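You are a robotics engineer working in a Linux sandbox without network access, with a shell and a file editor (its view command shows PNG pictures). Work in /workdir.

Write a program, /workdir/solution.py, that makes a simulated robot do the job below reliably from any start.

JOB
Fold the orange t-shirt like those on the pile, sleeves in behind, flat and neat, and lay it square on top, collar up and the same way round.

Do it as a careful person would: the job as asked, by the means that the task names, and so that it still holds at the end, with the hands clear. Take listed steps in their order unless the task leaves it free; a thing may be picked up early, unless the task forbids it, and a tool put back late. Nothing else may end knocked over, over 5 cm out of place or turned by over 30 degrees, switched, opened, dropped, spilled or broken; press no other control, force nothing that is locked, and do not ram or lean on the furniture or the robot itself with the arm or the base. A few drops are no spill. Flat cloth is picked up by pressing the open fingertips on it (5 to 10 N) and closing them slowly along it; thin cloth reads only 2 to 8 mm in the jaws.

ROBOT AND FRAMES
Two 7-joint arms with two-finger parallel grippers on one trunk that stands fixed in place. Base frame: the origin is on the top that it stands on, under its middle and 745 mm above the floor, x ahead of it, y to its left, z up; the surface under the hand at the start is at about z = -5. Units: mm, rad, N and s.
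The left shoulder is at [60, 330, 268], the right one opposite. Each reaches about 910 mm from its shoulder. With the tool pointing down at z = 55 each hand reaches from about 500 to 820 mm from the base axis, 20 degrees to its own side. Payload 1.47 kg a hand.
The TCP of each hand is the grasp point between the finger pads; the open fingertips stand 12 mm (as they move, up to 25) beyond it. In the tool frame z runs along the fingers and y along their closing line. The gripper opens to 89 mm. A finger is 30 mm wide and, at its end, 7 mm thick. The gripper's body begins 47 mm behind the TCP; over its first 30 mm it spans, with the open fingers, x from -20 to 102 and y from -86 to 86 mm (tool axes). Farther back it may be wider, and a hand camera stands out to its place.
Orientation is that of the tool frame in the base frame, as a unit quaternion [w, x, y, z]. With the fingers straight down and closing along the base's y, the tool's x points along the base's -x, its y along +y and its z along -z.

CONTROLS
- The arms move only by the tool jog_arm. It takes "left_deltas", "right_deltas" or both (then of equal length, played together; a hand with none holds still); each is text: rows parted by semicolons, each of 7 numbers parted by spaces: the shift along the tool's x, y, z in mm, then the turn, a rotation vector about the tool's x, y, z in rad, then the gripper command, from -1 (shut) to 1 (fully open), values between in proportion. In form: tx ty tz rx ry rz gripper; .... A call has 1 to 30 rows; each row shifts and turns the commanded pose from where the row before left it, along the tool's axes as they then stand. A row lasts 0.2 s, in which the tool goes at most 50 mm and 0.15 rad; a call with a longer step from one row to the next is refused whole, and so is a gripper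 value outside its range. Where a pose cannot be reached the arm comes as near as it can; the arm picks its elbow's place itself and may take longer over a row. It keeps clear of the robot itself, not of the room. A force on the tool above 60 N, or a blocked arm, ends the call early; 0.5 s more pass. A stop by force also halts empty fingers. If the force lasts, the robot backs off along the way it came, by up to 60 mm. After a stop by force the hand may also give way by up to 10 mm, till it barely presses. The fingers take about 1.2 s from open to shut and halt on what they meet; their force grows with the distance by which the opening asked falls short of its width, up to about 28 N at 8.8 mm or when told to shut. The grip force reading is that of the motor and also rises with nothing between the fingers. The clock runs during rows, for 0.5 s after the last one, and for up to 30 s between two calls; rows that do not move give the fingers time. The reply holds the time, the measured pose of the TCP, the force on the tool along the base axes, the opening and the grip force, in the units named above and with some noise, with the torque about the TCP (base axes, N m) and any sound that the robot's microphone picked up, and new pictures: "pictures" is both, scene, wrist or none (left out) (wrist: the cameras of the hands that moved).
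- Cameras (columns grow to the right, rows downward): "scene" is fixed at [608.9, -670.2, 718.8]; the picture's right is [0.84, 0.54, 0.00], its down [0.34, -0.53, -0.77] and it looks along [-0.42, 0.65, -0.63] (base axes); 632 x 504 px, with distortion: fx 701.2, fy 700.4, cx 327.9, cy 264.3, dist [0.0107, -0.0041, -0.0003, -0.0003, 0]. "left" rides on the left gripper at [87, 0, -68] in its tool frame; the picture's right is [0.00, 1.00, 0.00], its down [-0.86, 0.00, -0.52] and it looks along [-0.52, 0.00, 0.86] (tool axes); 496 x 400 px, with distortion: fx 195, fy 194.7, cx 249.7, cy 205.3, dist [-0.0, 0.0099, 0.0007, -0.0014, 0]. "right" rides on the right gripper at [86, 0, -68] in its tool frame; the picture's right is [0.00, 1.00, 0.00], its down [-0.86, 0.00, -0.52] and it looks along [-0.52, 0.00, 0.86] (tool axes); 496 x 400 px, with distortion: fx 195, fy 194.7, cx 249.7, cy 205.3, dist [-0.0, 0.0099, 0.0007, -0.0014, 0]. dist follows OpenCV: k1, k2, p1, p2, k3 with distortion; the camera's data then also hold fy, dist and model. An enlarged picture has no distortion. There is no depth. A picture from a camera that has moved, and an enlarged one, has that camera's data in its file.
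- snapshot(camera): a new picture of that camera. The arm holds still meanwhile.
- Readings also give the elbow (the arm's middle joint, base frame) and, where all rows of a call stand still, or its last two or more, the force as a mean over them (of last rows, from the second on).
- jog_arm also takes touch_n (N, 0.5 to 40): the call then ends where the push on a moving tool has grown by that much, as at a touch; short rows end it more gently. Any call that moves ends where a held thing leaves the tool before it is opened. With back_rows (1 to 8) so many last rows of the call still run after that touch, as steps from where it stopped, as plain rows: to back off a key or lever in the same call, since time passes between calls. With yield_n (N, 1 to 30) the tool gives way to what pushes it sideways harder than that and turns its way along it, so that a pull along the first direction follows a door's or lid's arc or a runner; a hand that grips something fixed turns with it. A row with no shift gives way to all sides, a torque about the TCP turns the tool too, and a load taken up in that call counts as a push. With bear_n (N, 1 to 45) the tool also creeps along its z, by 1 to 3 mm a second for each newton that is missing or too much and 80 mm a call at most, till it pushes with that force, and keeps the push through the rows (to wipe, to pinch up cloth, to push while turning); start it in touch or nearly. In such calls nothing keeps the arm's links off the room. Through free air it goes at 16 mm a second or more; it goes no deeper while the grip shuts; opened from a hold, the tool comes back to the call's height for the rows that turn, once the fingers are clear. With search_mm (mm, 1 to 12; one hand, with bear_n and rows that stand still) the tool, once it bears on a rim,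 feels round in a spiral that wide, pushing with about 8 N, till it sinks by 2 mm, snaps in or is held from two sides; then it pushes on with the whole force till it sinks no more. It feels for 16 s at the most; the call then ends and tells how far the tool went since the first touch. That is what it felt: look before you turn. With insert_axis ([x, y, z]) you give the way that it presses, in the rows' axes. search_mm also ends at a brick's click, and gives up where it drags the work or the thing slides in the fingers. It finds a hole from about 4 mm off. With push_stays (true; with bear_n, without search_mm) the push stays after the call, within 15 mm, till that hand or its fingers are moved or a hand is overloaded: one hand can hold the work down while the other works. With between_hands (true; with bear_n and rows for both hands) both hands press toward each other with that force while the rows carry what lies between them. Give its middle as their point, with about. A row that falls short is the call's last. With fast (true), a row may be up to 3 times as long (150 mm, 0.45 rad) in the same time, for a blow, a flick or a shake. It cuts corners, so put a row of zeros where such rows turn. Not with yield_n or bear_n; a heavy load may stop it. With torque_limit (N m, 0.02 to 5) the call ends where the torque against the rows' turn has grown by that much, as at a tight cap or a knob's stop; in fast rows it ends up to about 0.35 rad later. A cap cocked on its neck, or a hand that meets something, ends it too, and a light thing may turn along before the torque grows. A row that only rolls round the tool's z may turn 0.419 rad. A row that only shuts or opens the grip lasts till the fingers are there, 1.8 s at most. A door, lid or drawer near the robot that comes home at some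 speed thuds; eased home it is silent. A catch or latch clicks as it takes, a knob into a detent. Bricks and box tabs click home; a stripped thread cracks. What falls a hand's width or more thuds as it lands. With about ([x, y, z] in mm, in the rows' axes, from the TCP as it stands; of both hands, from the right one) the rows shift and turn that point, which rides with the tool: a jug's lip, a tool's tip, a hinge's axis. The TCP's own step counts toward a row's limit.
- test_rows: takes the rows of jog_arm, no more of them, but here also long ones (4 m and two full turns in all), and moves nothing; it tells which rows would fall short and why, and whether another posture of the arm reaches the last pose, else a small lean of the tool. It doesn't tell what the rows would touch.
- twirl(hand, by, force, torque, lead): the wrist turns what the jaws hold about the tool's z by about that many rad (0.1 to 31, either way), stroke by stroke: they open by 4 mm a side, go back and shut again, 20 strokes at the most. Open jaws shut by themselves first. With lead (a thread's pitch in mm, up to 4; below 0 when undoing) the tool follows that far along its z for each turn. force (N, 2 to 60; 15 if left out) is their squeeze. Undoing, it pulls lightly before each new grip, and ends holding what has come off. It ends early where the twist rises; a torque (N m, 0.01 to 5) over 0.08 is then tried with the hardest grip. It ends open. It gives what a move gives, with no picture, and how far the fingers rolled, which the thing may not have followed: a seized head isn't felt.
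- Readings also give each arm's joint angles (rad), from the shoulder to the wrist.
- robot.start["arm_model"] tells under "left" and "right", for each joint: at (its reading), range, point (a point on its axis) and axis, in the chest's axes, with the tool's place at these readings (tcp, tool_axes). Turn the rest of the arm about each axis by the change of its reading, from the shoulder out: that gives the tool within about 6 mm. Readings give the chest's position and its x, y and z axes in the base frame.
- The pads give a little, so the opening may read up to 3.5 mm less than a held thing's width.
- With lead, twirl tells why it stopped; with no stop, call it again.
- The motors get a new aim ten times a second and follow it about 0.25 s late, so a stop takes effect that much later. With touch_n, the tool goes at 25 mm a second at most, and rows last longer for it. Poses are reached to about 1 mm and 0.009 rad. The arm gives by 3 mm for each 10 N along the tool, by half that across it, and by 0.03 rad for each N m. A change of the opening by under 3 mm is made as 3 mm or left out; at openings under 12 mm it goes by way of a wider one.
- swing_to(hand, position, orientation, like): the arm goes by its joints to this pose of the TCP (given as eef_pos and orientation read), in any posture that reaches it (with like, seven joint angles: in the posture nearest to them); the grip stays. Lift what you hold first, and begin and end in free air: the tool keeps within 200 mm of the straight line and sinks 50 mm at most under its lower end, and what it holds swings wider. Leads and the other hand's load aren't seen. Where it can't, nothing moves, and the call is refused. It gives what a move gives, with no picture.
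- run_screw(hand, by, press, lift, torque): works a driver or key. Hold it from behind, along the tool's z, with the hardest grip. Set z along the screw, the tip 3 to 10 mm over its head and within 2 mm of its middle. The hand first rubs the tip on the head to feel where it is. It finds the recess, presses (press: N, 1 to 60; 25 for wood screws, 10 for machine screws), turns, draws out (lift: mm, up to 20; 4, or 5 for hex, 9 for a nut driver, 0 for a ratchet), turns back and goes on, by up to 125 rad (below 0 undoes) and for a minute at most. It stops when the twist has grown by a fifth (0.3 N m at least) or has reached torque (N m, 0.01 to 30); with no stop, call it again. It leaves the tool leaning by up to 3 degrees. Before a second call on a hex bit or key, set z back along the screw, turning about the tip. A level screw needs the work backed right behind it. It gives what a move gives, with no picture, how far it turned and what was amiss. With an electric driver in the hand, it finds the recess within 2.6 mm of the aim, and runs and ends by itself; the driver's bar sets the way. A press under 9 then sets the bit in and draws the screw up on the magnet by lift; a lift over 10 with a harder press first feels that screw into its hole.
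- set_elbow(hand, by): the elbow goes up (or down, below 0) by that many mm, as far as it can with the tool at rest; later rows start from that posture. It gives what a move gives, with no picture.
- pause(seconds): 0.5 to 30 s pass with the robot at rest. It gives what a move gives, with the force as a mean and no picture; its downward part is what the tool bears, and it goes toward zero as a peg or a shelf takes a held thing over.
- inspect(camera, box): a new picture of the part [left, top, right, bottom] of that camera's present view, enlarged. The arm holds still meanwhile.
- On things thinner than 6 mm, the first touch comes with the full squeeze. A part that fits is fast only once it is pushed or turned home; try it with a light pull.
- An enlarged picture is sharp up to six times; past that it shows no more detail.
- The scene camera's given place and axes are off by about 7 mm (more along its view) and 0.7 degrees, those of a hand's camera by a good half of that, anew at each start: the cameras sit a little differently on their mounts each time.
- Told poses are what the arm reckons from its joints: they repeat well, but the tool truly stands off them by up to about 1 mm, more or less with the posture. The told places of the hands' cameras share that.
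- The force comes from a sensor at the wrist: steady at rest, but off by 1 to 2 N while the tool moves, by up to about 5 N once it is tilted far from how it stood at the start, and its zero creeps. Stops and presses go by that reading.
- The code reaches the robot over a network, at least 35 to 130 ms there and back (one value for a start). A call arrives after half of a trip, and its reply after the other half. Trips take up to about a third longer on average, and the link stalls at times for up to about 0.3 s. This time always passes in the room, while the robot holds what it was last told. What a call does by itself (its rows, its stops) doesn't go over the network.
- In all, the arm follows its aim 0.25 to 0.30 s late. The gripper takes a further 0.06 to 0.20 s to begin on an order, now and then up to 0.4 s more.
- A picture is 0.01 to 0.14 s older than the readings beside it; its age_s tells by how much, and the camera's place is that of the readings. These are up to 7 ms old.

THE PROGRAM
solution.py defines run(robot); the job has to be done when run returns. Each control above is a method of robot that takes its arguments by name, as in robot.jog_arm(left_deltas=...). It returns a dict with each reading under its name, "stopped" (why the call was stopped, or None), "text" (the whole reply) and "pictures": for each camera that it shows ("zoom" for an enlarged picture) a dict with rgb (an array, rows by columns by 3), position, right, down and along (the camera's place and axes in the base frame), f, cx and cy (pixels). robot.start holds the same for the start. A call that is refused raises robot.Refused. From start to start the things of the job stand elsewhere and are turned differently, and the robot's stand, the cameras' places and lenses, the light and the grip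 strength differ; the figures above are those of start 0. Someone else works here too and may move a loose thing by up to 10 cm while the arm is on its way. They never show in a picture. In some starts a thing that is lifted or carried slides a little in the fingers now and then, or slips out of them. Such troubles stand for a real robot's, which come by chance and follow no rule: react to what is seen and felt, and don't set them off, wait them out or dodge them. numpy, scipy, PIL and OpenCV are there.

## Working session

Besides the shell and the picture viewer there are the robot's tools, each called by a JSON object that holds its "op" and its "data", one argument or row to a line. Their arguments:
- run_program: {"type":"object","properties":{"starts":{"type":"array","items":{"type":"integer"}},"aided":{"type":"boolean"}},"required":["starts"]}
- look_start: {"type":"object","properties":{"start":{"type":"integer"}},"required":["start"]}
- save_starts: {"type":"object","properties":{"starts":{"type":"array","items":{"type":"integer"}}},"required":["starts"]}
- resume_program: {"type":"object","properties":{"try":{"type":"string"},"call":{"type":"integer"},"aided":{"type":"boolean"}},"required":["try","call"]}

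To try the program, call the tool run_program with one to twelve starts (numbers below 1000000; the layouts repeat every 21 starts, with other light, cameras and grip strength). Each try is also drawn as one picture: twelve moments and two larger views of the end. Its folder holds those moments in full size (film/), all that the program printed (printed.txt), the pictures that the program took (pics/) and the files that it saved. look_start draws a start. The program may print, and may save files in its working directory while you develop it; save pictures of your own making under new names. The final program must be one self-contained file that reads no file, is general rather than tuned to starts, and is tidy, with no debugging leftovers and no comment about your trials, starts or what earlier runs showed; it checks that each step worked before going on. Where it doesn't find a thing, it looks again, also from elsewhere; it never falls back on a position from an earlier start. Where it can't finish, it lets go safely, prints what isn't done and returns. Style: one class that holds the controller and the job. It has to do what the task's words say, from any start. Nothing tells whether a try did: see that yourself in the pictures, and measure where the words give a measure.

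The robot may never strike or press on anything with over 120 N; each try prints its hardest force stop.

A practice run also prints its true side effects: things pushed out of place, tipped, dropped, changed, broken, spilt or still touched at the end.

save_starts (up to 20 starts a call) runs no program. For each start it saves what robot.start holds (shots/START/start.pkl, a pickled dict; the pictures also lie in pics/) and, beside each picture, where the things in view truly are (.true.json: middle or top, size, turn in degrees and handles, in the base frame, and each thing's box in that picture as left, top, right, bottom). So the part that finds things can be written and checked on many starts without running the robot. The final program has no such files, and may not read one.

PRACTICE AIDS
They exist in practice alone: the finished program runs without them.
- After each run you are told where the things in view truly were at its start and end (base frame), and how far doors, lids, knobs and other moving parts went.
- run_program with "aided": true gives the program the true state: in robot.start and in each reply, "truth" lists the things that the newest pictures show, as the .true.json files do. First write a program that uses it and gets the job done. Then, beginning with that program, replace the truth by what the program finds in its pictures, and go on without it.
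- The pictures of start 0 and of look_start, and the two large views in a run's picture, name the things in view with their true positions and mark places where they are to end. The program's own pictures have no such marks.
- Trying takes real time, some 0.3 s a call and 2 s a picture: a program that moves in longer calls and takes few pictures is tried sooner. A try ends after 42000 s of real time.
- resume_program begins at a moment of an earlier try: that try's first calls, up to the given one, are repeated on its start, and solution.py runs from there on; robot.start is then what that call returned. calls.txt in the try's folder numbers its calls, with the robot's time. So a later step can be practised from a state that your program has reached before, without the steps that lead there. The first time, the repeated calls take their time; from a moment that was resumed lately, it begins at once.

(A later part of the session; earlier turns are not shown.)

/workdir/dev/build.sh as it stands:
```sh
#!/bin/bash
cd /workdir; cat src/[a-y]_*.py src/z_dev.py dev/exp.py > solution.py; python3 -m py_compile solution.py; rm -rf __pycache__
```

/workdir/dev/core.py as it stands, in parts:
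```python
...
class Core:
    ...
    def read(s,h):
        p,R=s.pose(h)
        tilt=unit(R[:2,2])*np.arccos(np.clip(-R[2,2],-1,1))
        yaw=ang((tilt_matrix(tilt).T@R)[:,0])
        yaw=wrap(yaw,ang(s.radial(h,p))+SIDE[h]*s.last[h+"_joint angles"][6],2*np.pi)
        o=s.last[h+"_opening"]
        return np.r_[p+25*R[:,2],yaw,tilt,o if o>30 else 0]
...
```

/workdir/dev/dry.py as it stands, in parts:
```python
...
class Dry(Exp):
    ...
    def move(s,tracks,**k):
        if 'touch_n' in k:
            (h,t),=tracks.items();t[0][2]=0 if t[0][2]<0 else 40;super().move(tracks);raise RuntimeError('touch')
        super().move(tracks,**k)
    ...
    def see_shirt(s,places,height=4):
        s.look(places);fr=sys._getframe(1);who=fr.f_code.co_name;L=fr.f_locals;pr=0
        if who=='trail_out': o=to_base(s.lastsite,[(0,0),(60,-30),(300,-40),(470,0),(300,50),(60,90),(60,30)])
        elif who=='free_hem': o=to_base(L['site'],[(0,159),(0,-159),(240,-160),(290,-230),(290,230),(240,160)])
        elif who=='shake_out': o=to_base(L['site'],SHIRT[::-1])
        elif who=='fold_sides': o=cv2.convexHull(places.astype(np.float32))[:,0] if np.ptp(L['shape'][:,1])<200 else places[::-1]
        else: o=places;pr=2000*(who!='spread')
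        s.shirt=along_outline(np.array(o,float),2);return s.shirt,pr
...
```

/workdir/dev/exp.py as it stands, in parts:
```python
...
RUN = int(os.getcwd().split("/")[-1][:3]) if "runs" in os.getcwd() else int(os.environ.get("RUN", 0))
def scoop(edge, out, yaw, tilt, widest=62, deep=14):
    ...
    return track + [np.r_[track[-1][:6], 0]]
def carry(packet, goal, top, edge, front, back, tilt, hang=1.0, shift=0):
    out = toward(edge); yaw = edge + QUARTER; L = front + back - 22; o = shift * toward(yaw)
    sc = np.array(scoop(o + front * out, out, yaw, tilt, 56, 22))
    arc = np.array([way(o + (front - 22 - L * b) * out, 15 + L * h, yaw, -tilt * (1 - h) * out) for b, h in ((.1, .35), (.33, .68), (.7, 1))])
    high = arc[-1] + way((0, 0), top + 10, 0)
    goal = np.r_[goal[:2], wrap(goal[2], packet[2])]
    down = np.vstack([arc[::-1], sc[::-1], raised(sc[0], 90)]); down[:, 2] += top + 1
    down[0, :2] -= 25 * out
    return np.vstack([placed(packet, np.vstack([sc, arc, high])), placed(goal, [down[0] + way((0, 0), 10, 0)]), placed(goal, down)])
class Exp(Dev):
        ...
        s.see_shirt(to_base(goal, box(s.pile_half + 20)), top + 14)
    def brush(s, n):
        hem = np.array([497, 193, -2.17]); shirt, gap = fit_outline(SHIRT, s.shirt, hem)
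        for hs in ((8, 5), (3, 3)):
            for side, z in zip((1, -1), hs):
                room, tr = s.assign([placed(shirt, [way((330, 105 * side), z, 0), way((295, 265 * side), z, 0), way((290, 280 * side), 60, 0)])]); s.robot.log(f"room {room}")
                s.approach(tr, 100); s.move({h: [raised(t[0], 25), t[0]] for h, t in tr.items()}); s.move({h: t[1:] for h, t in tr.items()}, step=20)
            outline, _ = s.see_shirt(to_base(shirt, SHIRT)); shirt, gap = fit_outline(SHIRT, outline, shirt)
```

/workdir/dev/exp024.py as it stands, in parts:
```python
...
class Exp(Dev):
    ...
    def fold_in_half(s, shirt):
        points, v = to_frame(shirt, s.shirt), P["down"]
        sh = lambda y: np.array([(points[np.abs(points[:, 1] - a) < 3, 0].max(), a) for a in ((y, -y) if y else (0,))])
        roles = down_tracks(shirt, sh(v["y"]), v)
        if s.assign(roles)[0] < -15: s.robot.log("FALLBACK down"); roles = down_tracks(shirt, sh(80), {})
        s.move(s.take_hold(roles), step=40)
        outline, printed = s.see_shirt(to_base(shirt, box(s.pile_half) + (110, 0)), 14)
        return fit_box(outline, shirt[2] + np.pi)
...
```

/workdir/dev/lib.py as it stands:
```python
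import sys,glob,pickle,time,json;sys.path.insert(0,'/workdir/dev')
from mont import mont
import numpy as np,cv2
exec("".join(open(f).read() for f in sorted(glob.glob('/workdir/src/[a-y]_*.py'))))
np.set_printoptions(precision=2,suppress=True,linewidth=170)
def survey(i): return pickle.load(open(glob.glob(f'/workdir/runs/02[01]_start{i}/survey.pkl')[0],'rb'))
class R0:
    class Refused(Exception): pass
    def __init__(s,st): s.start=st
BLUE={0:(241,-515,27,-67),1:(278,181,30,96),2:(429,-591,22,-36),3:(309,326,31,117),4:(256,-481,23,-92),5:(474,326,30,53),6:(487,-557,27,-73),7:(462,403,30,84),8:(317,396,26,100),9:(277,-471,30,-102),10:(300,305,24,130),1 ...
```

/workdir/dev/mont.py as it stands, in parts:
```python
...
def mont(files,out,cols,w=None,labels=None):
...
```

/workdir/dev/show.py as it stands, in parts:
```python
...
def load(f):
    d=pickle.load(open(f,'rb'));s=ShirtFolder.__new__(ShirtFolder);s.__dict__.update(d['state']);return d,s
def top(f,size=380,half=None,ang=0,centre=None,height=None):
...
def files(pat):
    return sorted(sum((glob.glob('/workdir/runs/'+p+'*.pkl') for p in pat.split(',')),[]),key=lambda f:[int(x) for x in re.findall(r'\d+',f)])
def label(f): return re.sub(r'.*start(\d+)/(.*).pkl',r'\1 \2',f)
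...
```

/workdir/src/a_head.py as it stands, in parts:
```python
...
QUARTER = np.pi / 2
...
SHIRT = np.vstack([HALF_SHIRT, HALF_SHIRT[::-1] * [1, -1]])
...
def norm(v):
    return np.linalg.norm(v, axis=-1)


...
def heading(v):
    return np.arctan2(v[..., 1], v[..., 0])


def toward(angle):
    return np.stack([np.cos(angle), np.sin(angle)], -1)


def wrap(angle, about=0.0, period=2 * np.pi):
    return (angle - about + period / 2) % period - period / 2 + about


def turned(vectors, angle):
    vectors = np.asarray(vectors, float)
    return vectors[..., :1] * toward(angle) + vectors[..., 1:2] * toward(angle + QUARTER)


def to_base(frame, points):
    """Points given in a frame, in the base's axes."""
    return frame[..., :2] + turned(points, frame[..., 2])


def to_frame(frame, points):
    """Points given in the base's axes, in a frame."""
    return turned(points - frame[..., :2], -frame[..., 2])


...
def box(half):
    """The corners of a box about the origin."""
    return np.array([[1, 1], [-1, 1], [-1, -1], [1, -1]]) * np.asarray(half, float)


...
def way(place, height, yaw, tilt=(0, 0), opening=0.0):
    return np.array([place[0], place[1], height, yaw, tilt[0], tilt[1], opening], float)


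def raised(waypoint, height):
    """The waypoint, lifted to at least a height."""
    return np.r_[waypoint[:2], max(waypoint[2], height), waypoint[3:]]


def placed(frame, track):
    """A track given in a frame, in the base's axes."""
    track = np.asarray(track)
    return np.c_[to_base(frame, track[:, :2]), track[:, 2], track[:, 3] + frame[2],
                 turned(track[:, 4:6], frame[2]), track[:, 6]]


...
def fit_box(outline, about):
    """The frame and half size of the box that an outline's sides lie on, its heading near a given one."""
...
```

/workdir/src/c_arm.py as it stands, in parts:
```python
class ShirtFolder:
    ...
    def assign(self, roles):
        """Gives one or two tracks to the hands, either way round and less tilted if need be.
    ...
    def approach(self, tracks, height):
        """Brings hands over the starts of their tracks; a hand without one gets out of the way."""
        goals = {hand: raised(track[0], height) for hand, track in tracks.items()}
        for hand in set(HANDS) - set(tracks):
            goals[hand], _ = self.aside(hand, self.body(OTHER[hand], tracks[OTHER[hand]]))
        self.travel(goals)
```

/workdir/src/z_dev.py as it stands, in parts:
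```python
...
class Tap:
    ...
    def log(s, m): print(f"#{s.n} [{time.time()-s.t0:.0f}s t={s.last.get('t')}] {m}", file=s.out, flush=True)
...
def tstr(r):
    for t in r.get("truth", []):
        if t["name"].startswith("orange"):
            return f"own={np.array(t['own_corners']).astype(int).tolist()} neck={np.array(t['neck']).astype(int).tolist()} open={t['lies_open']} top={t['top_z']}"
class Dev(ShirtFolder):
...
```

```bash
cd /workdir && cat runs/03[23]*/log.txt | grep -v -e travel -e straighten | cut -c1-220; cat > dev/two.py <<'EOF'
import sys;sys.path.insert(0,'/workdir/dev')
from show import *
ims=[];L=[]
for r in sys.argv[1:]:
    f=files(r+'*/')[-1];ims.append(top(f,380,180)[0]);L.append(r)
    P=[g for g in sorted(glob.glob(f'/workdir/runs/{r}*/pics/*.png')) if 'right' in g][:3]+sorted(glob.glob(f'/workdir/runs/{r}*/pics/*scene.png'))[:1]
    for g in (P+[None]*4)[:4]: ims.append(cv2.resize(cv2.imread(g),(380,304)) if g else ims[0]*0);L.append('')
mont(ims,'/workdir/dev/m.png',5,labels=L)
EOF
python3 dev/two.py 032 033
```

```text
#66 [0s t=185.1] 44.635777380831975 right 0.35 109.45171386017235 -103.43355384050047 [108.4313379 100.3615439]
#68 [201s t=198.1]   move<resumed<run  329 330 437 o=88.7 F=0 -0 0 j3=-0.1 j5=-0.0 j7=0.0 | 479 148 232 o=5.9 F=0 1 -1 j3=0.3 j5=-0.2 j7=1.5
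#69 [256s t=200.7]   move<resumed<run  329 330 437 o=88.7 F=0 -0 0 j3=-0.1 j5=-0.0 j7=0.0 | 399 -178 162 o=5.2 F=-0 1 -0 j3=0.1 j5=0.2 j7=0.3
#70 [318s t=202.9]   move<resumed<run  329 330 437 o=88.7 F=0 -0 0 j3=-0.1 j5=-0.0 j7=0.0 | 396 -234 26 o=5.2 F=-2 2 14 j3=-0.1 j5=0.9 j7=-0.6
#71 [378s t=206.0]   move<resumed<run  329 330 437 o=88.7 F=0 -0 0 j3=-0.1 j5=-0.0 j7=0.0 | 391 -251 102 o=56.0 F=0 0 -0 j3=-0.2 j5=0.5 j7=-0.2
#73 [383s t=None] LOOK 10_resumed z=-8.5 own=[[377, -150, -7], [439, -126, -6], [474, -89, -7], [354, -174, 4]] neck=[425, -72, -4] open=0.24 top=55.0
#66 [0s t=185.1] 47.69433520399966 right 0.20999999999999996 103.43355384050047 -109.45171386017235 [108.4313379 100.3615439]
#68 [128s t=199.4]   move<resumed<run  329 330 437 o=88.7 F=0 -0 0 j3=-0.1 j5=-0.0 j7=-0.0 | 422 66 275 o=2.3 F=-0 0 -1 j3=0.6 j5=-0.1 j7=1.5
#69 [165s t=204.6]   move<resumed<run  329 330 437 o=88.7 F=0 -0 -0 j3=-0.1 j5=-0.0 j7=-0.0 | 273 -482 207 o=2.3 F=-0 0 -0 j3=-0.4 j5=-0.3 j7=1.3
#70 [185s t=206.8]   move<resumed<run  329 330 437 o=88.7 F=0 -0 -0 j3=-0.1 j5=-0.0 j7=-0.0 | 331 -483 64 o=2.9 F=-1 1 3 j3=-0.4 j5=-0.2 j7=1.3
#71 [210s t=210.1]   move<resumed<run  329 330 437 o=88.7 F=0 -0 -0 j3=-0.1 j5=-0.0 j7=-0.0 | 345 -483 148 o=56.3 F=0 0 -0 j3=-0.4 j5=-0.2 j7=1.3
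#73 [213s t=None] LOOK 10_resumed z=-8.5 own=[[251, -263, 4], [309, -288, 2], [295, -514, 36], [207, -352, 37]] neck=[314, -496, 35] open=0.34 top=91.0
```

View /workdir/dev/m.png

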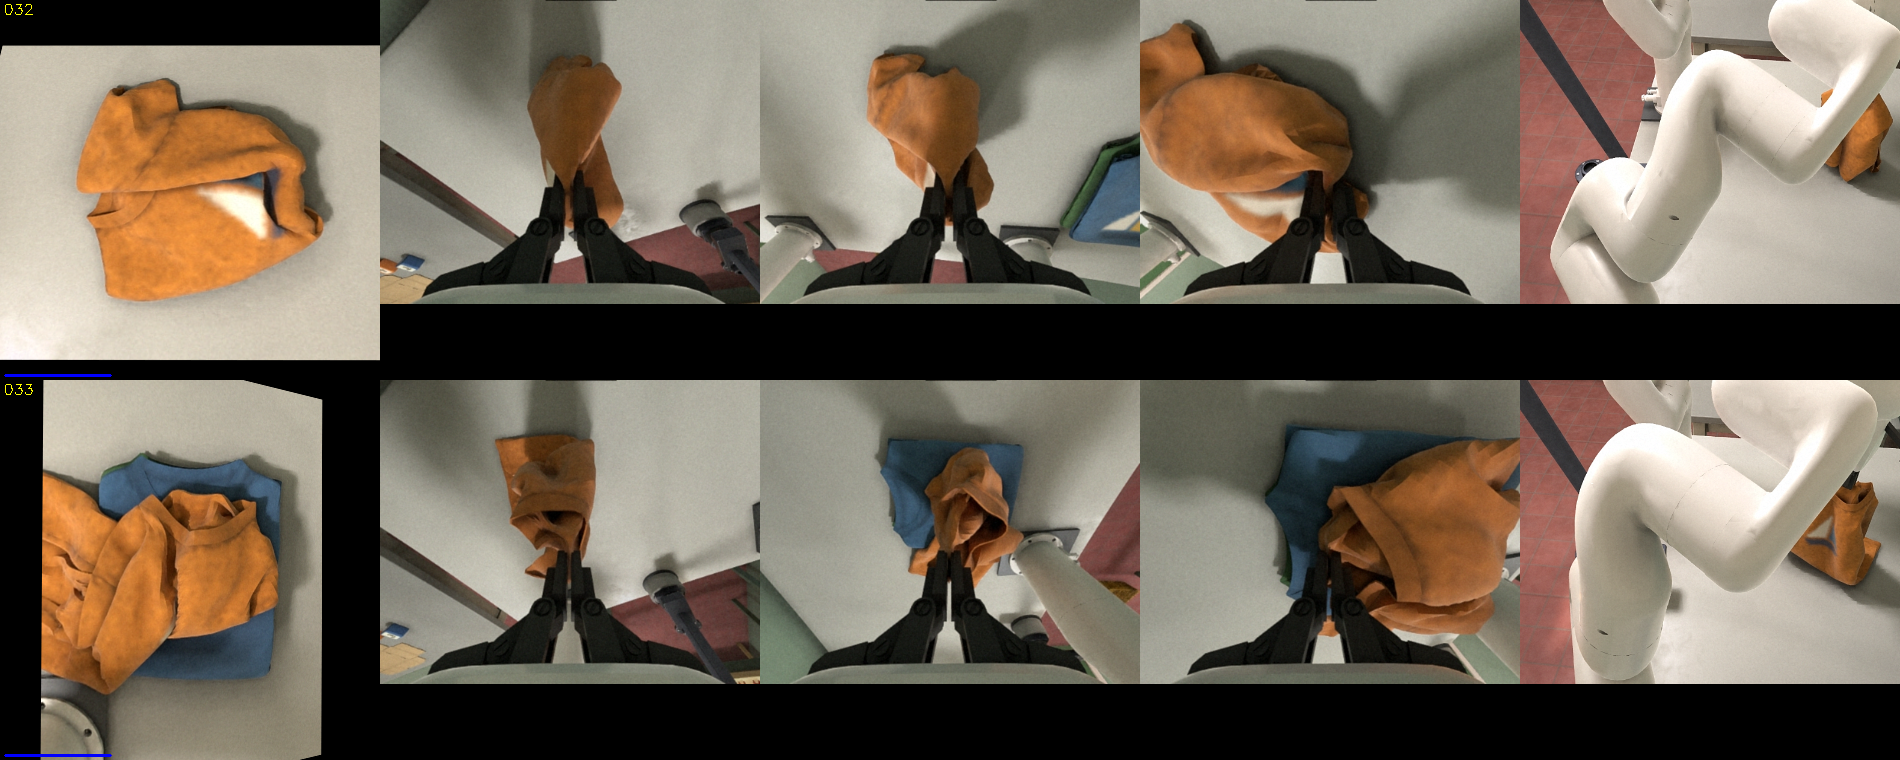

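```bash
cd /workdir && python3 - <<'EOF'
s=open('dev/exp.py').read()
a=s.index('def carry');b=s.index('    def brush')
s=s[:a]+'''def tow(packet, goal, top, edge, front, back, tilt, h, pull=120, push=120, steer=True, shift=0):
    out = toward(edge); yaw = edge + QUARTER; o = shift * toward(yaw)
    sc = np.array(scoop(o + front * out, out, yaw, tilt, 56, 22))
    arc = np.array([way(o + (front - 22 - z * z / 240) * out, z + 8, yaw, -tilt * out) for z in h * np.array([.35, .7, 1])])
    goal = np.r_[goal[:2], wrap(goal[2], packet[2])]
    sh = np.linspace(0, 1, 13)[:, None]
    blend = np.hstack([(1 - sh) ** 3, 3 * sh * (1 - sh) ** 2, 3 * sh ** 2 * (1 - sh), sh ** 3])
    tail = blend @ [to_base(packet, -back * out), to_base(packet, (pull - back) * out), to_base(goal, -(back + push + 70) * out), to_base(goal, -(back + 70) * out)]
    ang = wrap(heading(np.gradient(tail, axis=0)) - edge, packet[2]) if steer else np.linspace(packet[2], goal[2], 13)
    ang[[0, -1]] = packet[2], goal[2]
    mid = np.vstack([placed(np.r_[p + back * toward(a + edge), a], arc[-1:]) for p, a in zip(tail, ang)])
    down = np.vstack([arc[::-1], sc[::-1], raised(sc[0], 90)]); down[:, 2] += top + 3
    return np.vstack([placed(packet, np.vstack([sc, arc])), mid[1:], placed(goal, down)])
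class Exp(Dev):
    def resumed(s, n):
        if n in (25, 9, 51): return s.brush(n)
        packet, half = fit_box(s.shirt, {4: .9, 30: .9, 21: -.95}[n])
        for edge, goal, top, h, kw in PLAN[RUN]:
            goal = s.pile if goal is None else np.array(goal, float); top = top * s.pile_height
            pts = turned(to_frame(packet, s.shirt), -edge); mid = pts[np.abs(pts[:, 1]) < 15, 0]
            t = tow(packet, goal, top, edge, mid.max(), -mid.min(), .35, h, **kw)
            room, tr = s.assign([t]); (h, t), = tr.items(); s.robot.log(f"{room} {h} {norm(t[0,4:6])} {mid.max()} {mid.min()} {packet} {half}")
            s.approach(tr, 100); s.move({h: [raised(t[0], 45), *t[:18]]}, pictures="both")
            s.move({h: t[18:24]}, pictures="both"); s.move({h: t[24:25]}, step=30, pictures="wrist")
            s.move({h: t[25:]}, step=30)
            outline, _ = s.see_shirt(to_base(goal, box(s.pile_half + 20)), top + 14)
            packet, half = fit_box(outline, goal[2]); s.robot.log(f"RESULT {to_frame(goal, packet[:2]).round()} {np.degrees(packet[2] - goal[2]):.1f} {half.round()}")
'''+s[b:]+'''PLAN = {34: [(-QUARTER, None, 1, 100, {})],
        35: [(-QUARTER, (400, -100, 0), 0, 130, dict(steer=False, pull=0, push=0)), (QUARTER, (400, 100, -.8), 0, 100, dict(steer=False, pull=0, push=0))]}
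'''
open('dev/exp.py','w').write(s)
EOF
dev/build.sh
```

```text
(no output)
```

{"op": "resume_program", "data": {
  "try": "023_start4",
  "call": 66,
  "aided": true
}}

```text
start 4: the program ran to its end; ended at 213 s after 8 calls; force stops 0; side effects: none; picture: runs/034_start4/film.png
truly, at the start (base frame, mm): orange t-shirt middle [266.0, -110.0, 18.0], its own corners (two of the hem, then the upper outer ends) [[285.0, -113.0, -7.0], [241.0, -63.0, -7.0], [212.0, -32.0, -3.0], [345.0, -170.0, -7.0]], the middle of its top edge [244.0, 3.0, -6.0], 24% lying open; folded blue t-shirt middle [256.0, -481.0, 23.0], turned -92.0 degrees; folded green t-shirt middle [267.0, -477.0, 2.0], turned -95.0 degrees
truly, at the end (base frame, mm): orange t-shirt middle [245.0, -488.0, 49.0], its own corners (two of the hem, then the upper outer ends) [[328.0, -459.0, 43.0], [323.0, -527.0, 45.0], [242.0, -539.0, 46.0], [219.0, -435.0, 46.0]], the middle of its top edge [353.0, -498.0, 36.0], 27% lying open
```

{"op": "resume_program", "data": {
  "try": "023_start4",
  "call": 66,
  "aided": true
}}

```text
start 4: the program ran to its end; ended at 226 s after 14 calls; force stops 0; side effects: none; picture: runs/035_start4/film.png
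truly, at the start (base frame, mm): orange t-shirt middle [266.0, -110.0, 18.0], its own corners (two of the hem, then the upper outer ends) [[285.0, -113.0, -7.0], [241.0, -63.0, -7.0], [212.0, -32.0, -3.0], [345.0, -170.0, -7.0]], the middle of its top edge [244.0, 3.0, -6.0], 24% lying open; folded blue t-shirt middle [256.0, -481.0, 23.0], turned -92.0 degrees; folded green t-shirt middle [267.0, -477.0, 2.0], turned -95.0 degrees
truly, at the end (base frame, mm): orange t-shirt middle [409.0, 114.0, 7.0], its own corners (two of the hem, then the upper outer ends) [[499.0, 84.0, 1.0], [444.0, 39.0, 0.0], [368.0, 79.0, 7.0], [419.0, 164.0, -2.0]], the middle of its top edge [500.0, 47.0, -6.0], 27% lying open
```

{"op": "resume_program", "data": {
  "try": "024_start9",
  "call": 39,
  "aided": true
}}

```text
start 9: the program ran to its end; ended at 167 s after 19 calls; force stops 0; side effects: none; picture: runs/036_start9/film.png
truly, at the start (base frame, mm): orange t-shirt middle [240.0, -14.0, 24.0], its own corners (two of the hem, then the upper outer ends) [[258.0, -7.0, 0.0], [195.0, 14.0, 0.0], [154.0, 26.0, 4.0], [339.0, -25.0, 0.0]], the middle of its top edge [164.0, 72.0, 0.0], 24% lying open; folded blue t-shirt middle [277.0, -471.0, 30.0], turned -102.0 degrees; folded green t-shirt middle [287.0, -474.0, 9.0], turned -105.0 degrees
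truly, at the end (base frame, mm): orange t-shirt middle [448.0, -55.0, 4.0], its own corners (two of the hem, then the upper outer ends) [[337.0, 193.0, 11.0], [632.0, 128.0, 9.0], [616.0, -216.0, 13.0], [281.0, -113.0, 24.0]], the middle of its top edge [414.0, -241.0, 2.0], 88% lying open
```

```bash
cd /workdir && cat runs/03[456]*/log.txt | grep -v -e travel -e straighten | cut -c1-220; python3 dev/two.py 034 035; mv dev/m.png dev/m2.png;  python3 dev/show.py '035*/10,024_start9/05,036*/0' 5 380; python3 -c "
import cv2,numpy as np
cv2.imwrite('dev/m.png',np.vstack([cv2.imread('dev/m2.png'),cv2.imread('dev/m.png')]))"
```

```text
#66 [0s t=185.1] 67.21712519803538 right 0.35 98.10047094255296 -99.95102554068995 [452.9621196  110.28175246   0.95903422] [108.4313379 100.3615439]
#68 [88s t=198.6]   move<resumed<run  388 167 437 o=88.7 F=0 -0 0 j3=0.1 j5=0.0 j7=-0.1 | 301 -183 124 o=7.2 F=0 0 -0 j3=0.0 j5=0.4 j7=0.5
#69 [134s t=201.6]   move<resumed<run  388 167 437 o=88.7 F=0 -0 0 j3=0.1 j5=0.0 j7=-0.1 | 254 -454 123 o=7.2 F=-0 1 0 j3=-0.8 j5=-0.2 j7=-0.5
#70 [153s t=202.8]   move<resumed<run  388 167 437 o=88.7 F=0 -0 0 j3=0.1 j5=0.0 j7=-0.1 | 252 -524 168 o=7.2 F=0 1 -1 j3=-0.9 j5=-0.2 j7=-0.7
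#71 [203s t=207.3]   move<resumed<run  388 167 437 o=88.7 F=0 -0 0 j3=0.1 j5=0.0 j7=-0.1 | 251 -570 151 o=56.0 F=0 0 -0 j3=-1.0 j5=-0.1 j7=-0.8
#74 [208s t=None] LOOK 10_resumed z=-8.5 own=[[328, -459, 43], [323, -527, 45], [242, -539, 46], [219, -435, 46]] neck=[353, -498, 36] open=0.27 top=80.0
#74 [208s t=None] RESULT [-0. -7.] 3.4 [105. 101.]
#66 [0s t=185.1] 67.21712519803538 right 0.35 98.10047094255296 -99.95102554068995 [452.9621196  110.28175246   0.95903422] [108.4313379 100.3615439]
#68 [69s t=195.8]   move<resumed<run  388 167 436 o=88.7 F=0 -0 0 j3=0.1 j5=0.0 j7=-0.1 | 437 16 153 o=7.9 F=0 0 -1 j3=0.1 j5=0.4 j7=-0.1
#69 [99s t=197.6]   move<resumed<run  388 167 436 o=88.7 F=0 -0 0 j3=0.1 j5=0.0 j7=-0.1 | 400 -44 152 o=7.6 F=-0 0 -1 j3=0.1 j5=0.5 j7=0.2
#70 [116s t=198.8]   move<resumed<run  388 167 437 o=88.7 F=0 -0 0 j3=0.1 j5=0.0 j7=-0.1 | 400 -115 156 o=7.6 F=0 0 -1 j3=-0.0 j5=0.5 j7=0.1
#71 [168s t=203.2]   move<resumed<run  388 167 436 o=88.7 F=0 -0 0 j3=0.1 j5=0.0 j7=-0.1 | 400 -189 108 o=56.0 F=0 1 -0 j3=-0.1 j5=0.5 j7=-0.2
#73 [171s t=None] LOOK 10_resumed z=-8.5 own=[[476, -92, 1], [467, -154, -1], [385, -167, 8], [365, -73, 5]] neck=[507, -123, -6] open=0.27 top=40.0
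#73 [171s t=None] RESULT [  0. -18.] 0.6 [108.  97.]
#73 [171s t=None] 67.21712519803538 left 0.35 96.91998046626817 -87.14843231615772 [ 4.00063999e+02 -1.17679668e+02  1.08331040e-02] [108.37779172  96.76977261]
#75 [235s t=215.0]   move<resumed<run  393 13 123 o=6.5 F=0 -0 -0 j3=0.3 j5=0.5 j7=-0.1 | 249 -136 436 o=88.7 F=0 0 -0 j3=0.2 j5=0.1 j7=0.6
#76 [257s t=216.9]   move<resumed<run  381 80 122 o=6.5 F=0 -0 -0 j3=0.3 j5=0.4 j7=-0.6 | 249 -136 436 o=88.7 F=0 0 -0 j3=0.2 j5=0.1 j7=0.6
#77 [271s t=218.1]   move<resumed<run  430 130 126 o=6.5 F=-0 -1 -0 j3=0.2 j5=0.4 j7=-0.7 | 249 -136 436 o=88.7 F=0 0 -0 j3=0.2 j5=0.1 j7=0.6
#78 [315s t=222.6]   move<resumed<run  462 161 109 o=56.0 F=-0 0 -0 j3=0.1 j5=0.3 j7=-0.7 | 249 -136 436 o=88.7 F=0 0 -0 j3=0.2 j5=0.1 j7=0.6
#80 [318s t=None] LOOK 11_resumed z=-8.5 own=[[499, 84, 1], [444, 39, 0], [368, 79, 7], [419, 164, -2]] neck=[500, 47, -6] open=0.27 top=38.0
#80 [318s t=None] RESULT [ 4. 17.] 5.1 [107.  95.]
#39 [0s t=119.9] room 77.0
#41 [14s t=125.6]   move<brush<resumed  316 64 443 o=88.4 F=-0 0 0 j3=0.0 j5=0.0 j7=0.3 | 364 -182 32 o=0.0 F=0 1 0 j3=-1.7 j5=-0.7 j7=-0.1
#42 [30s t=128.7]   move<brush<resumed  316 64 443 o=88.4 F=-0 0 0 j3=0.0 j5=0.0 j7=0.3 | 534 -241 84 o=0.0 F=-0 1 -0 j3=-2.0 j5=-0.7 j7=-0.3
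#42 [30s t=128.7] room -30.549439576313198
#44 [37s t=133.8]   move<brush<resumed  316 64 444 o=88.4 F=0 0 -0 j3=0.0 j5=0.0 j7=0.3 | 187 -71 28 o=0.0 F=-0 0 0 j3=-0.8 j5=-0.3 j7=0.3
#45 [50s t=137.7]   move<brush<resumed  316 64 444 o=88.4 F=-0 0 0 j3=0.0 j5=0.0 j7=0.3 | 60 58 83 o=0.0 F=-0 1 -0 j3=-0.6 j5=-0.0 j7=0.6
#48 [55s t=None] LOOK 06_brush z=-1.8 own=[[371, 281, 12], [623, 105, 10], [469, -202, 14], [193, 18, 25]] neck=[269, -150, 4] open=0.92 top=42.0
#48 [55s t=None] room 57.0
#50 [61s t=148.5]   move<brush<resumed  249 137 443 o=88.4 F=0 0 -0 j3=0.0 j5=0.0 j7=0.3 | 392 -164 26 o=0.0 F=-0 0 0 j3=-0.1 j5=0.0 j7=-0.5
#51 [81s t=152.4]   move<brush<resumed  249 137 443 o=88.4 F=-0 0 -0 j3=0.0 j5=0.0 j7=0.3 | 561 -222 82 o=0.0 F=-0 0 -0 j3=-0.2 j5=0.1 j7=-0.9
#51 [81s t=152.4] room 1.872168799158274
#53 [85s t=157.4]   move<brush<resumed  249 136 443 o=88.4 F=0 0 -0 j3=0.0 j5=0.0 j7=0.3 | 214 -51 26 o=0.0 F=-0 0 -0 j3=0.3 j5=0.0 j7=0.0
#54 [88s t=160.5]   move<brush<resumed  249 136 443 o=88.4 F=0 0 -0 j3=0.0 j5=0.0 j7=0.3 | 88 76 84 o=0.0 F=-0 0 -0 j3=0.5 j5=-0.0 j7=0.5
#56 [91s t=None] LOOK 07_brush z=-1.8 own=[[337, 193, 11], [632, 128, 9], [616, -216, 13], [281, -113, 24]] neck=[414, -241, 2] open=0.88 top=40.0
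#58 [93s t=None] LOOK 08_brush z=-1.8 own=[[337, 193, 11], [632, 128, 9], [616, -216, 13], [281, -113, 24]] neck=[414, -241, 2] open=0.88 top=40.0
```

View /workdir/dev/m.png

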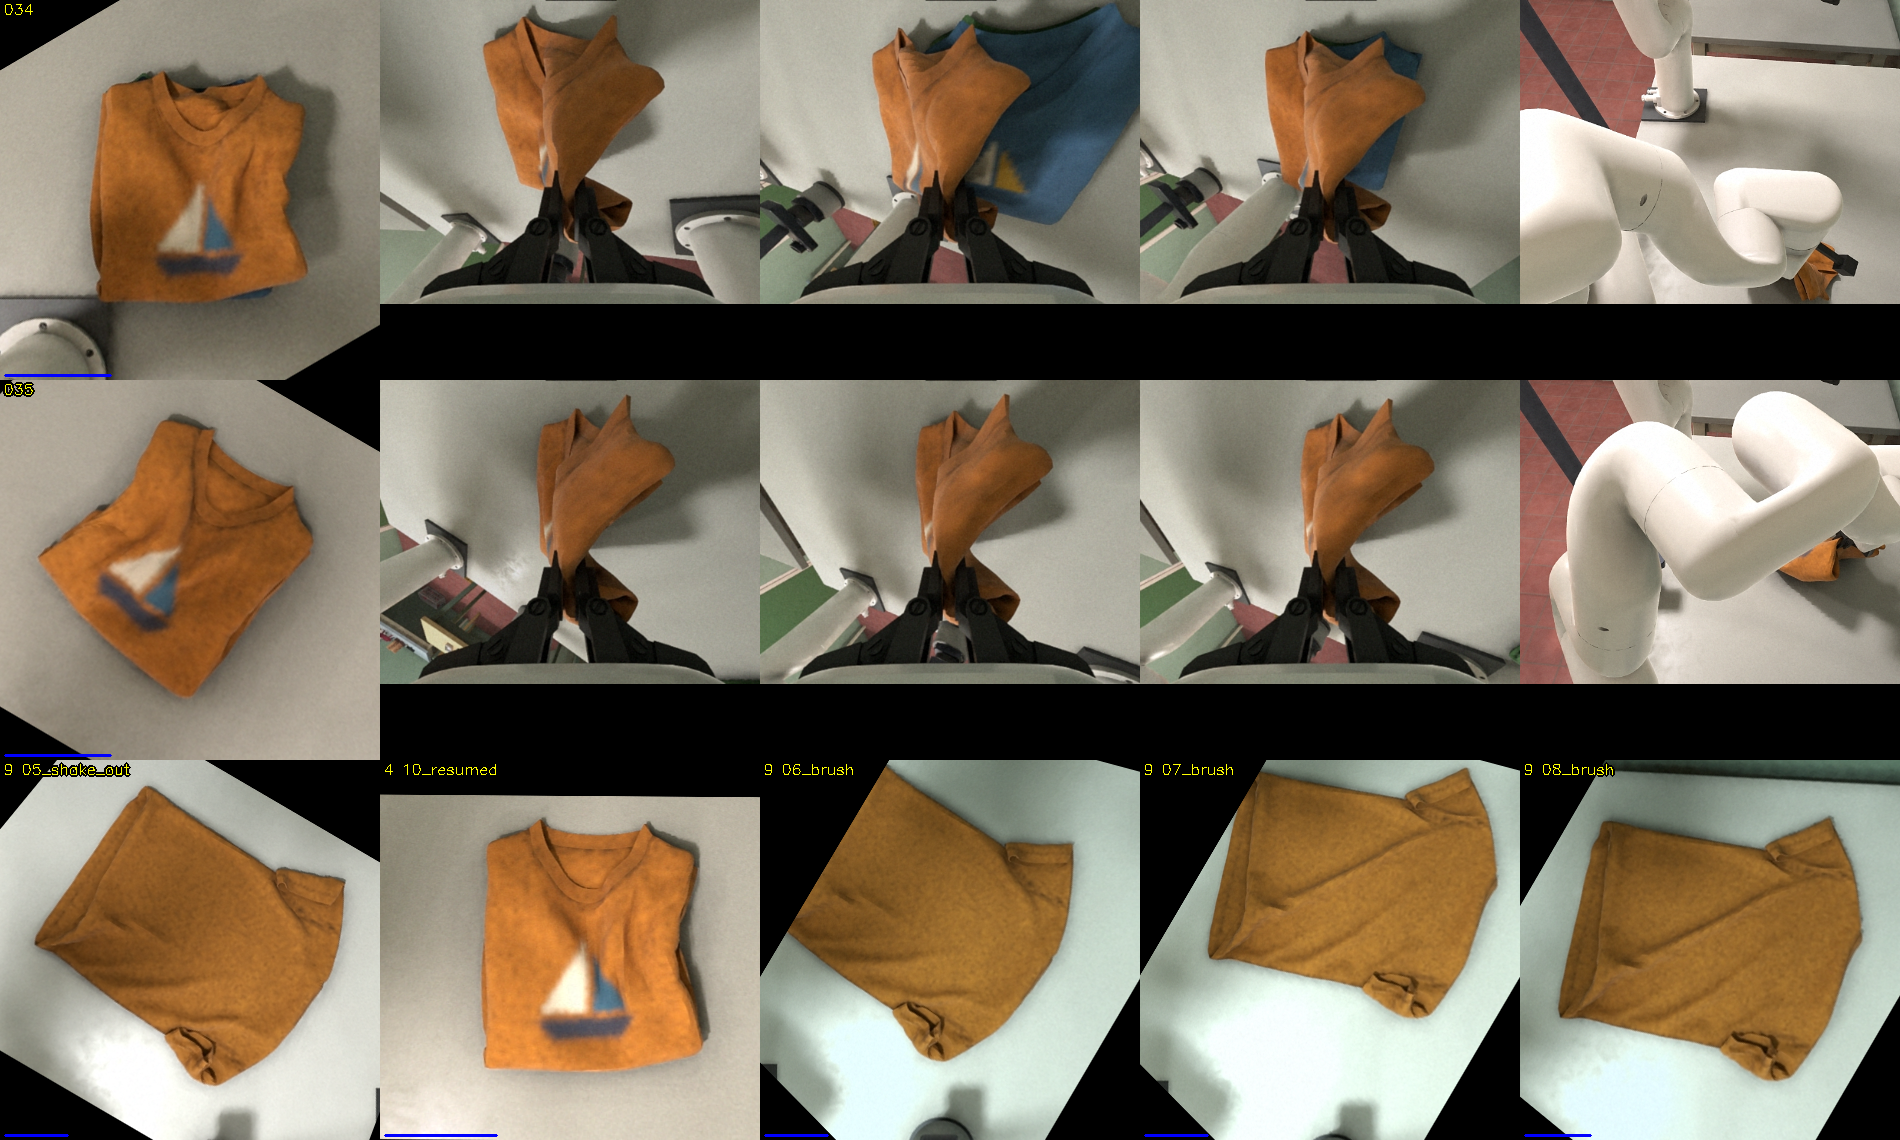

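```bash
cd /workdir && cat > dev/slv.py <<'EOF'
import sys;sys.path.insert(0,'/workdir/dev')
from show import *
def orange(d): return next(t for t in d['truth'] if t['name'].startswith('orange'))
ims=[];L=[]
for f in files(sys.argv[1]):
    d,s=load(f);t=orange(d);o=np.array(t['own_corners']);nk=np.array(t['neck'])
    m=o[:2,:2].mean(0);fr=np.r_[m,wrap(heading(o[1]-o[0])+QUARTER,heading(nk[:2]-m),np.pi)]
    im,px,d,s=top(f,640,280,fr[2],to_base(fr,(330,0)))
    cv2.polylines(im,[px(to_base(fr,SHIRT))],True,(255,255,255),1)
    for p in px(o[2:,:2]): cv2.circle(im,tuple(map(int,p)),4,(255,0,0),-1)
    g=sorted(glob.glob(f[:f.rindex('/')]+'/*fold_in_half.pkl'))
    th=orange(load(g[-1])[0])['top_z']-s.table_z if g else 0
    ims.append(im[185:445]);L.append(label(f)+f" top {t['top_z']-s.table_z:.0f} packet {th:.0f}")
mont(ims,'/workdir/dev/m.png',3,labels=L)
EOF
python3 dev/slv.py '024*/0[56]_shake,023_start4/05'
```

```text
(no output)
```

View /workdir/dev/m.png

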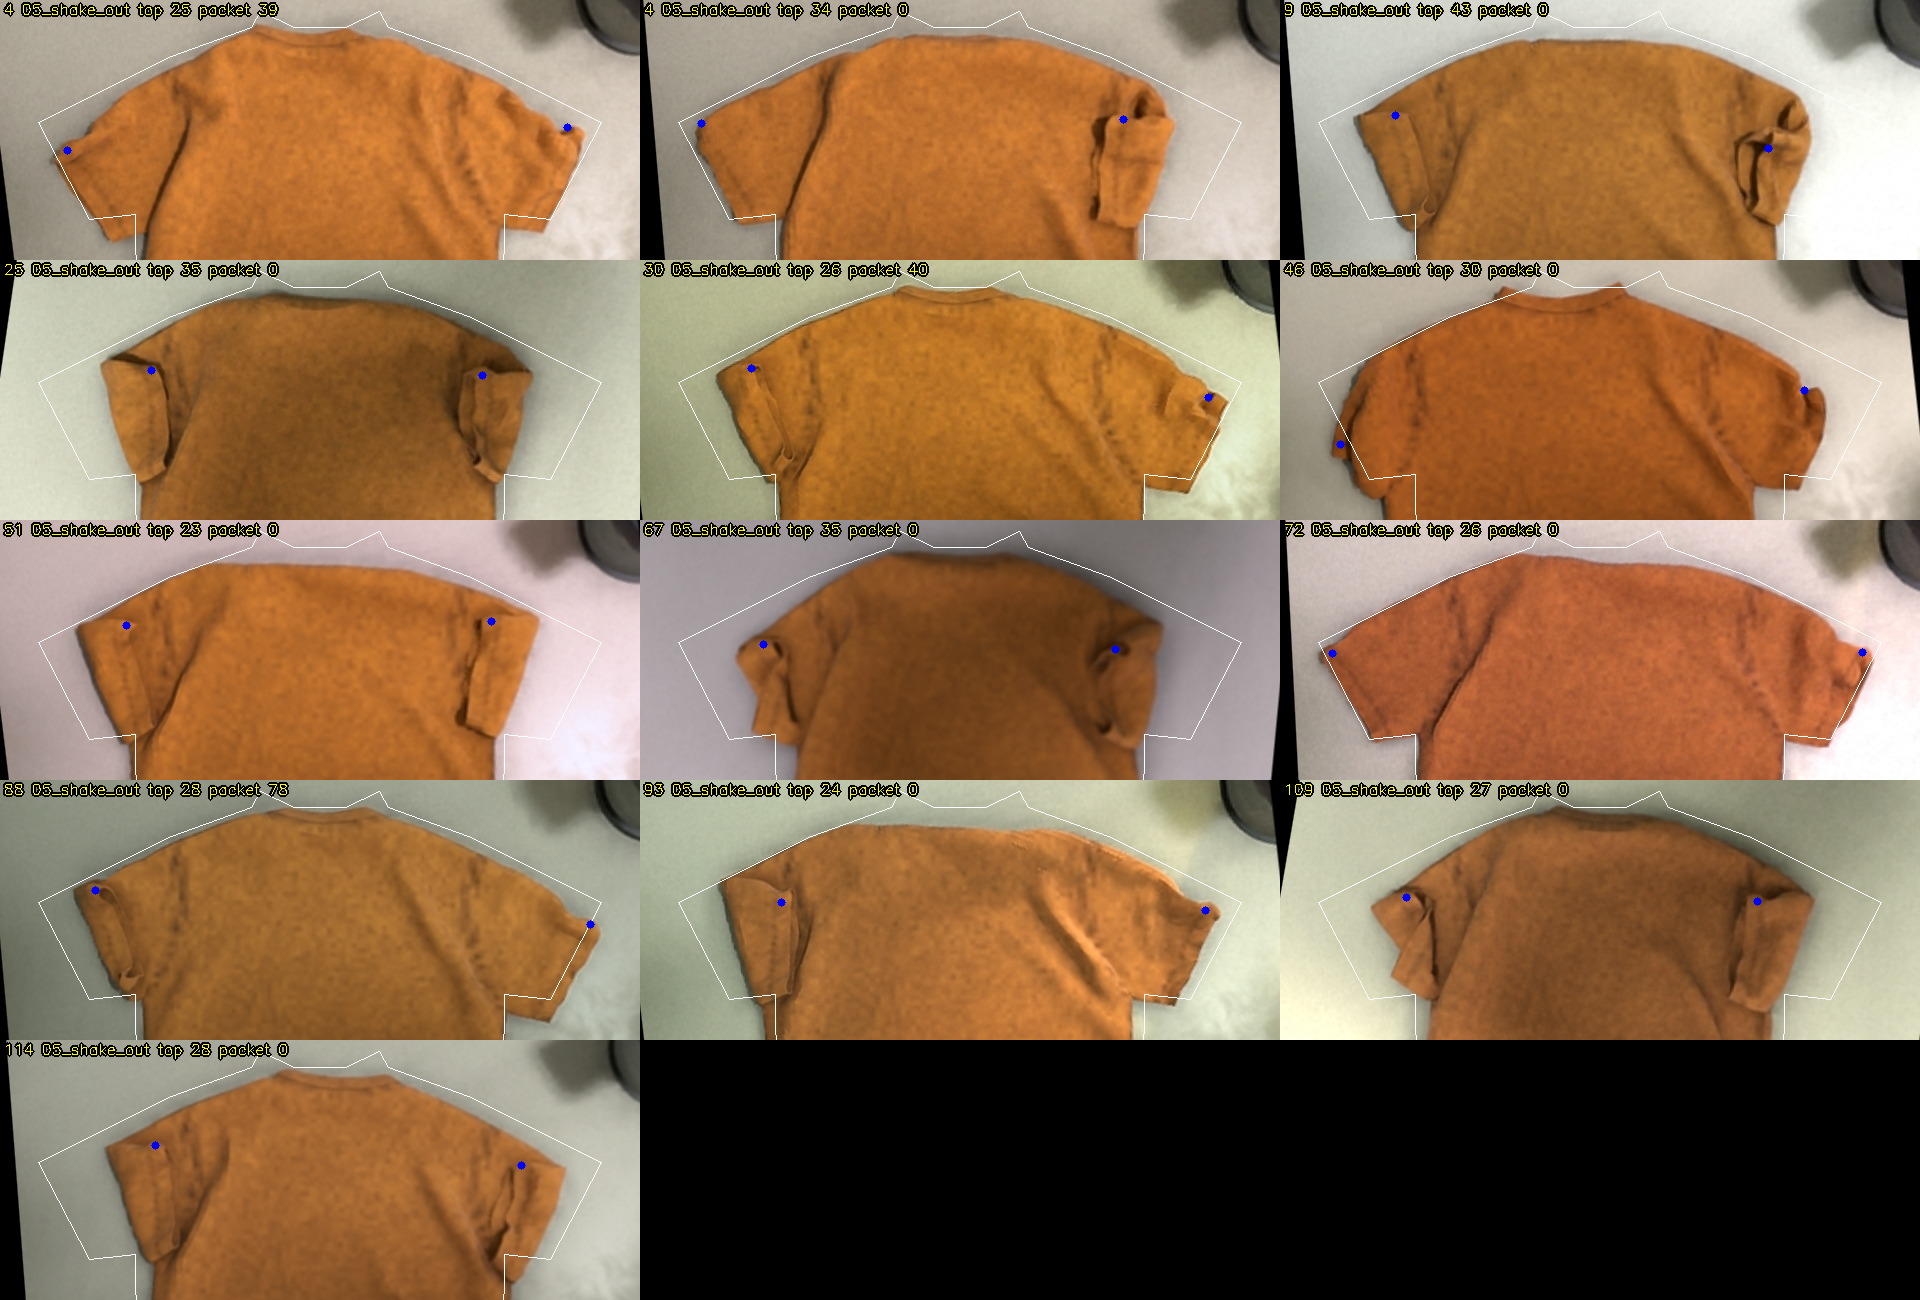

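```bash
cd /workdir && python3 - <<'EOF'
s=open('dev/exp.py').read()
a=s.index('def tow')
s=s[:a]+'''def tow(packet, goal, top, edge, front, back, tilt=.35, h=125, drag=25, stroke=False, shift=0, deep=22, widest=56):
    out = toward(edge); yaw = edge + QUARTER; o = np.array([shift, 0])
    sc = np.array(scoop(o + front * out, out, yaw, tilt, widest, deep))
    arc = np.array([way(o + (front - deep - z * z / 190) * out, z + 8, yaw, -tilt * out) for z in h * np.array([.15, .4, .7, 1])])
    goal = np.r_[goal[:2], wrap(goal[2], packet[2])]
    un = sc[::-1]
    if stroke: un = np.array([sc[-1] + way(d * out, z, 0, opening=op) for d, z, op in ((0, 3, 0), (0, 3, 26), (50, 5, 26))])
    down = np.vstack([arc[-1] - way(70 * out, top, 0), arc[::-1], un, raised(un[-1], 90)]); down[:, 2] += top + 3
    down[:5, :2] -= drag * out
    return np.vstack([placed(packet, np.vstack([sc, arc])), placed(goal, down)])
class Exp(Dev):
    def resumed(s, n):
        packet, half = fit_box(s.shirt, {4: .9, 30: .9, 21: -.95}[n])
        edge, goal, top, kw = PLAN[RUN]
        goal = s.pile if goal is None else np.array(goal, float); top = top * s.pile_height
        pts = turned(to_frame(packet, s.shirt), -edge); mid = pts[np.abs(pts[:, 1]) < 15, 0]
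        t0 = tow(packet, goal, top, edge, mid.max(), -mid.min(), **kw)
        room, tr = s.assign([t0]); (h, t), = tr.items(); t[:, 4:6] = t0[:, 4:6]; s.robot.log(f"{room} {h} {mid.max()} {mid.min()} {packet} {half}")
        s.approach(tr, 100); s.move({h: [raised(t[0], 45), *t[:14]]})
        s.move({h: t[14:]}, step=30)
        for pat in (0, 1):
            if pat:
                rows = [way(p, z, edge + QUARTER + QUARTER, opening=op) for p, op in (((0, -20), 60), ((0, -50), 60), ((0, -80), 60)) for z in (50, 8, 50)]
                rows = placed(packet, rows); rows[:, 2] += top
                _, tr = s.assign([rows]); s.approach(tr, 100); s.move(tr, step=25)
            outline, _ = s.see_shirt(to_base(goal, box(s.pile_half + 20)), top + 14)
            packet, half = fit_box(outline, goal[2]); s.robot.log(f"RESULT {to_frame(goal, packet[:2]).round()} {np.degrees(packet[2] - goal[2]):.1f} {half.round()}")
            if RUN != 37: break
G = (400, -100, 0)
PLAN = {37: (-QUARTER, G, 0, {}), 38: (-QUARTER, G, 0, dict(tilt=.55)), 39: (-QUARTER, G, 0, dict(stroke=True)), 40: (-QUARTER, G, 0, dict(tilt=0, stroke=True))}
'''
open('dev/exp.py','w').write(s)
EOF
dev/build.sh
```

```text
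(no output)
```

{"op": "resume_program", "data": {
  "try": "023_start4",
  "call": 66,
  "aided": true
}}

```text
start 4: the program ran to its end; ended at 219 s after 9 calls; force stops 0; side effects: none; picture: runs/037_start4/film.png
truly, at the start (base frame, mm): orange t-shirt middle [266.0, -110.0, 18.0], its own corners (two of the hem, then the upper outer ends) [[285.0, -113.0, -7.0], [241.0, -63.0, -7.0], [212.0, -32.0, -3.0], [345.0, -170.0, -7.0]], the middle of its top edge [244.0, 3.0, -6.0], 24% lying open; folded blue t-shirt middle [256.0, -481.0, 23.0], turned -92.0 degrees; folded green t-shirt middle [267.0, -477.0, 2.0], turned -95.0 degrees
truly, at the end (base frame, mm): orange t-shirt middle [391.0, -89.0, 5.0], its own corners (two of the hem, then the upper outer ends) [[475.0, -53.0, 1.0], [470.0, -121.0, 2.0], [385.0, -154.0, 1.0], [364.0, -35.0, 4.0]], the middle of its top edge [510.0, -98.0, -6.0], 29% lying open
```

{"op": "resume_program", "data": {
  "try": "023_start4",
  "call": 66,
  "aided": true
}}

```text
start 4: the program ran to its end; ended at 206 s after 5 calls; force stops 0; side effects: none; picture: runs/038_start4/film.png
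truly, at the start (base frame, mm): orange t-shirt middle [266.0, -110.0, 18.0], its own corners (two of the hem, then the upper outer ends) [[285.0, -113.0, -7.0], [241.0, -63.0, -7.0], [212.0, -32.0, -3.0], [345.0, -170.0, -7.0]], the middle of its top edge [244.0, 3.0, -6.0], 24% lying open; folded blue t-shirt middle [256.0, -481.0, 23.0], turned -92.0 degrees; folded green t-shirt middle [267.0, -477.0, 2.0], turned -95.0 degrees
truly, at the end (base frame, mm): orange t-shirt middle [393.0, -87.0, 6.0], its own corners (two of the hem, then the upper outer ends) [[475.0, -51.0, 1.0], [478.0, -125.0, 4.0], [389.0, -144.0, 3.0], [365.0, -34.0, 4.0]], the middle of its top edge [509.0, -96.0, -6.0], 29% lying open
```

{"op": "resume_program", "data": {
  "try": "023_start4",
  "call": 66,
  "aided": true
}}

```text
start 4: the program ran to its end; ended at 207 s after 5 calls; force stops 0; side effects: none; picture: runs/039_start4/film.png
truly, at the start (base frame, mm): orange t-shirt middle [266.0, -110.0, 18.0], its own corners (two of the hem, then the upper outer ends) [[285.0, -113.0, -7.0], [241.0, -63.0, -7.0], [212.0, -32.0, -3.0], [345.0, -170.0, -7.0]], the middle of its top edge [244.0, 3.0, -6.0], 24% lying open; folded blue t-shirt middle [256.0, -481.0, 23.0], turned -92.0 degrees; folded green t-shirt middle [267.0, -477.0, 2.0], turned -95.0 degrees
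truly, at the end (base frame, mm): orange t-shirt middle [393.0, -120.0, 5.0], its own corners (two of the hem, then the upper outer ends) [[474.0, -75.0, 1.0], [478.0, -153.0, 4.0], [390.0, -177.0, 2.0], [362.0, -65.0, 4.0]], the middle of its top edge [511.0, -129.0, -6.0], 30% lying open
```

{"op": "resume_program", "data": {
  "try": "023_start4",
  "call": 66,
  "aided": true
}}

```text
start 4: the program ran to its end; ended at 207 s after 7 calls; force stops 0; side effects: none; picture: runs/040_start4/film.png
truly, at the start (base frame, mm): orange t-shirt middle [266.0, -110.0, 18.0], its own corners (two of the hem, then the upper outer ends) [[285.0, -113.0, -7.0], [241.0, -63.0, -7.0], [212.0, -32.0, -3.0], [345.0, -170.0, -7.0]], the middle of its top edge [244.0, 3.0, -6.0], 24% lying open; folded blue t-shirt middle [256.0, -481.0, 23.0], turned -92.0 degrees; folded green t-shirt middle [267.0, -477.0, 2.0], turned -95.0 degrees
truly, at the end (base frame, mm): orange t-shirt middle [399.0, -84.0, 4.0], its own corners (two of the hem, then the upper outer ends) [[446.0, 49.0, 2.0], [497.0, 1.0, 6.0], [390.0, -190.0, 3.0], [358.0, -24.0, 4.0]], the middle of its top edge [497.0, -117.0, -2.0], 38% lying open
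```

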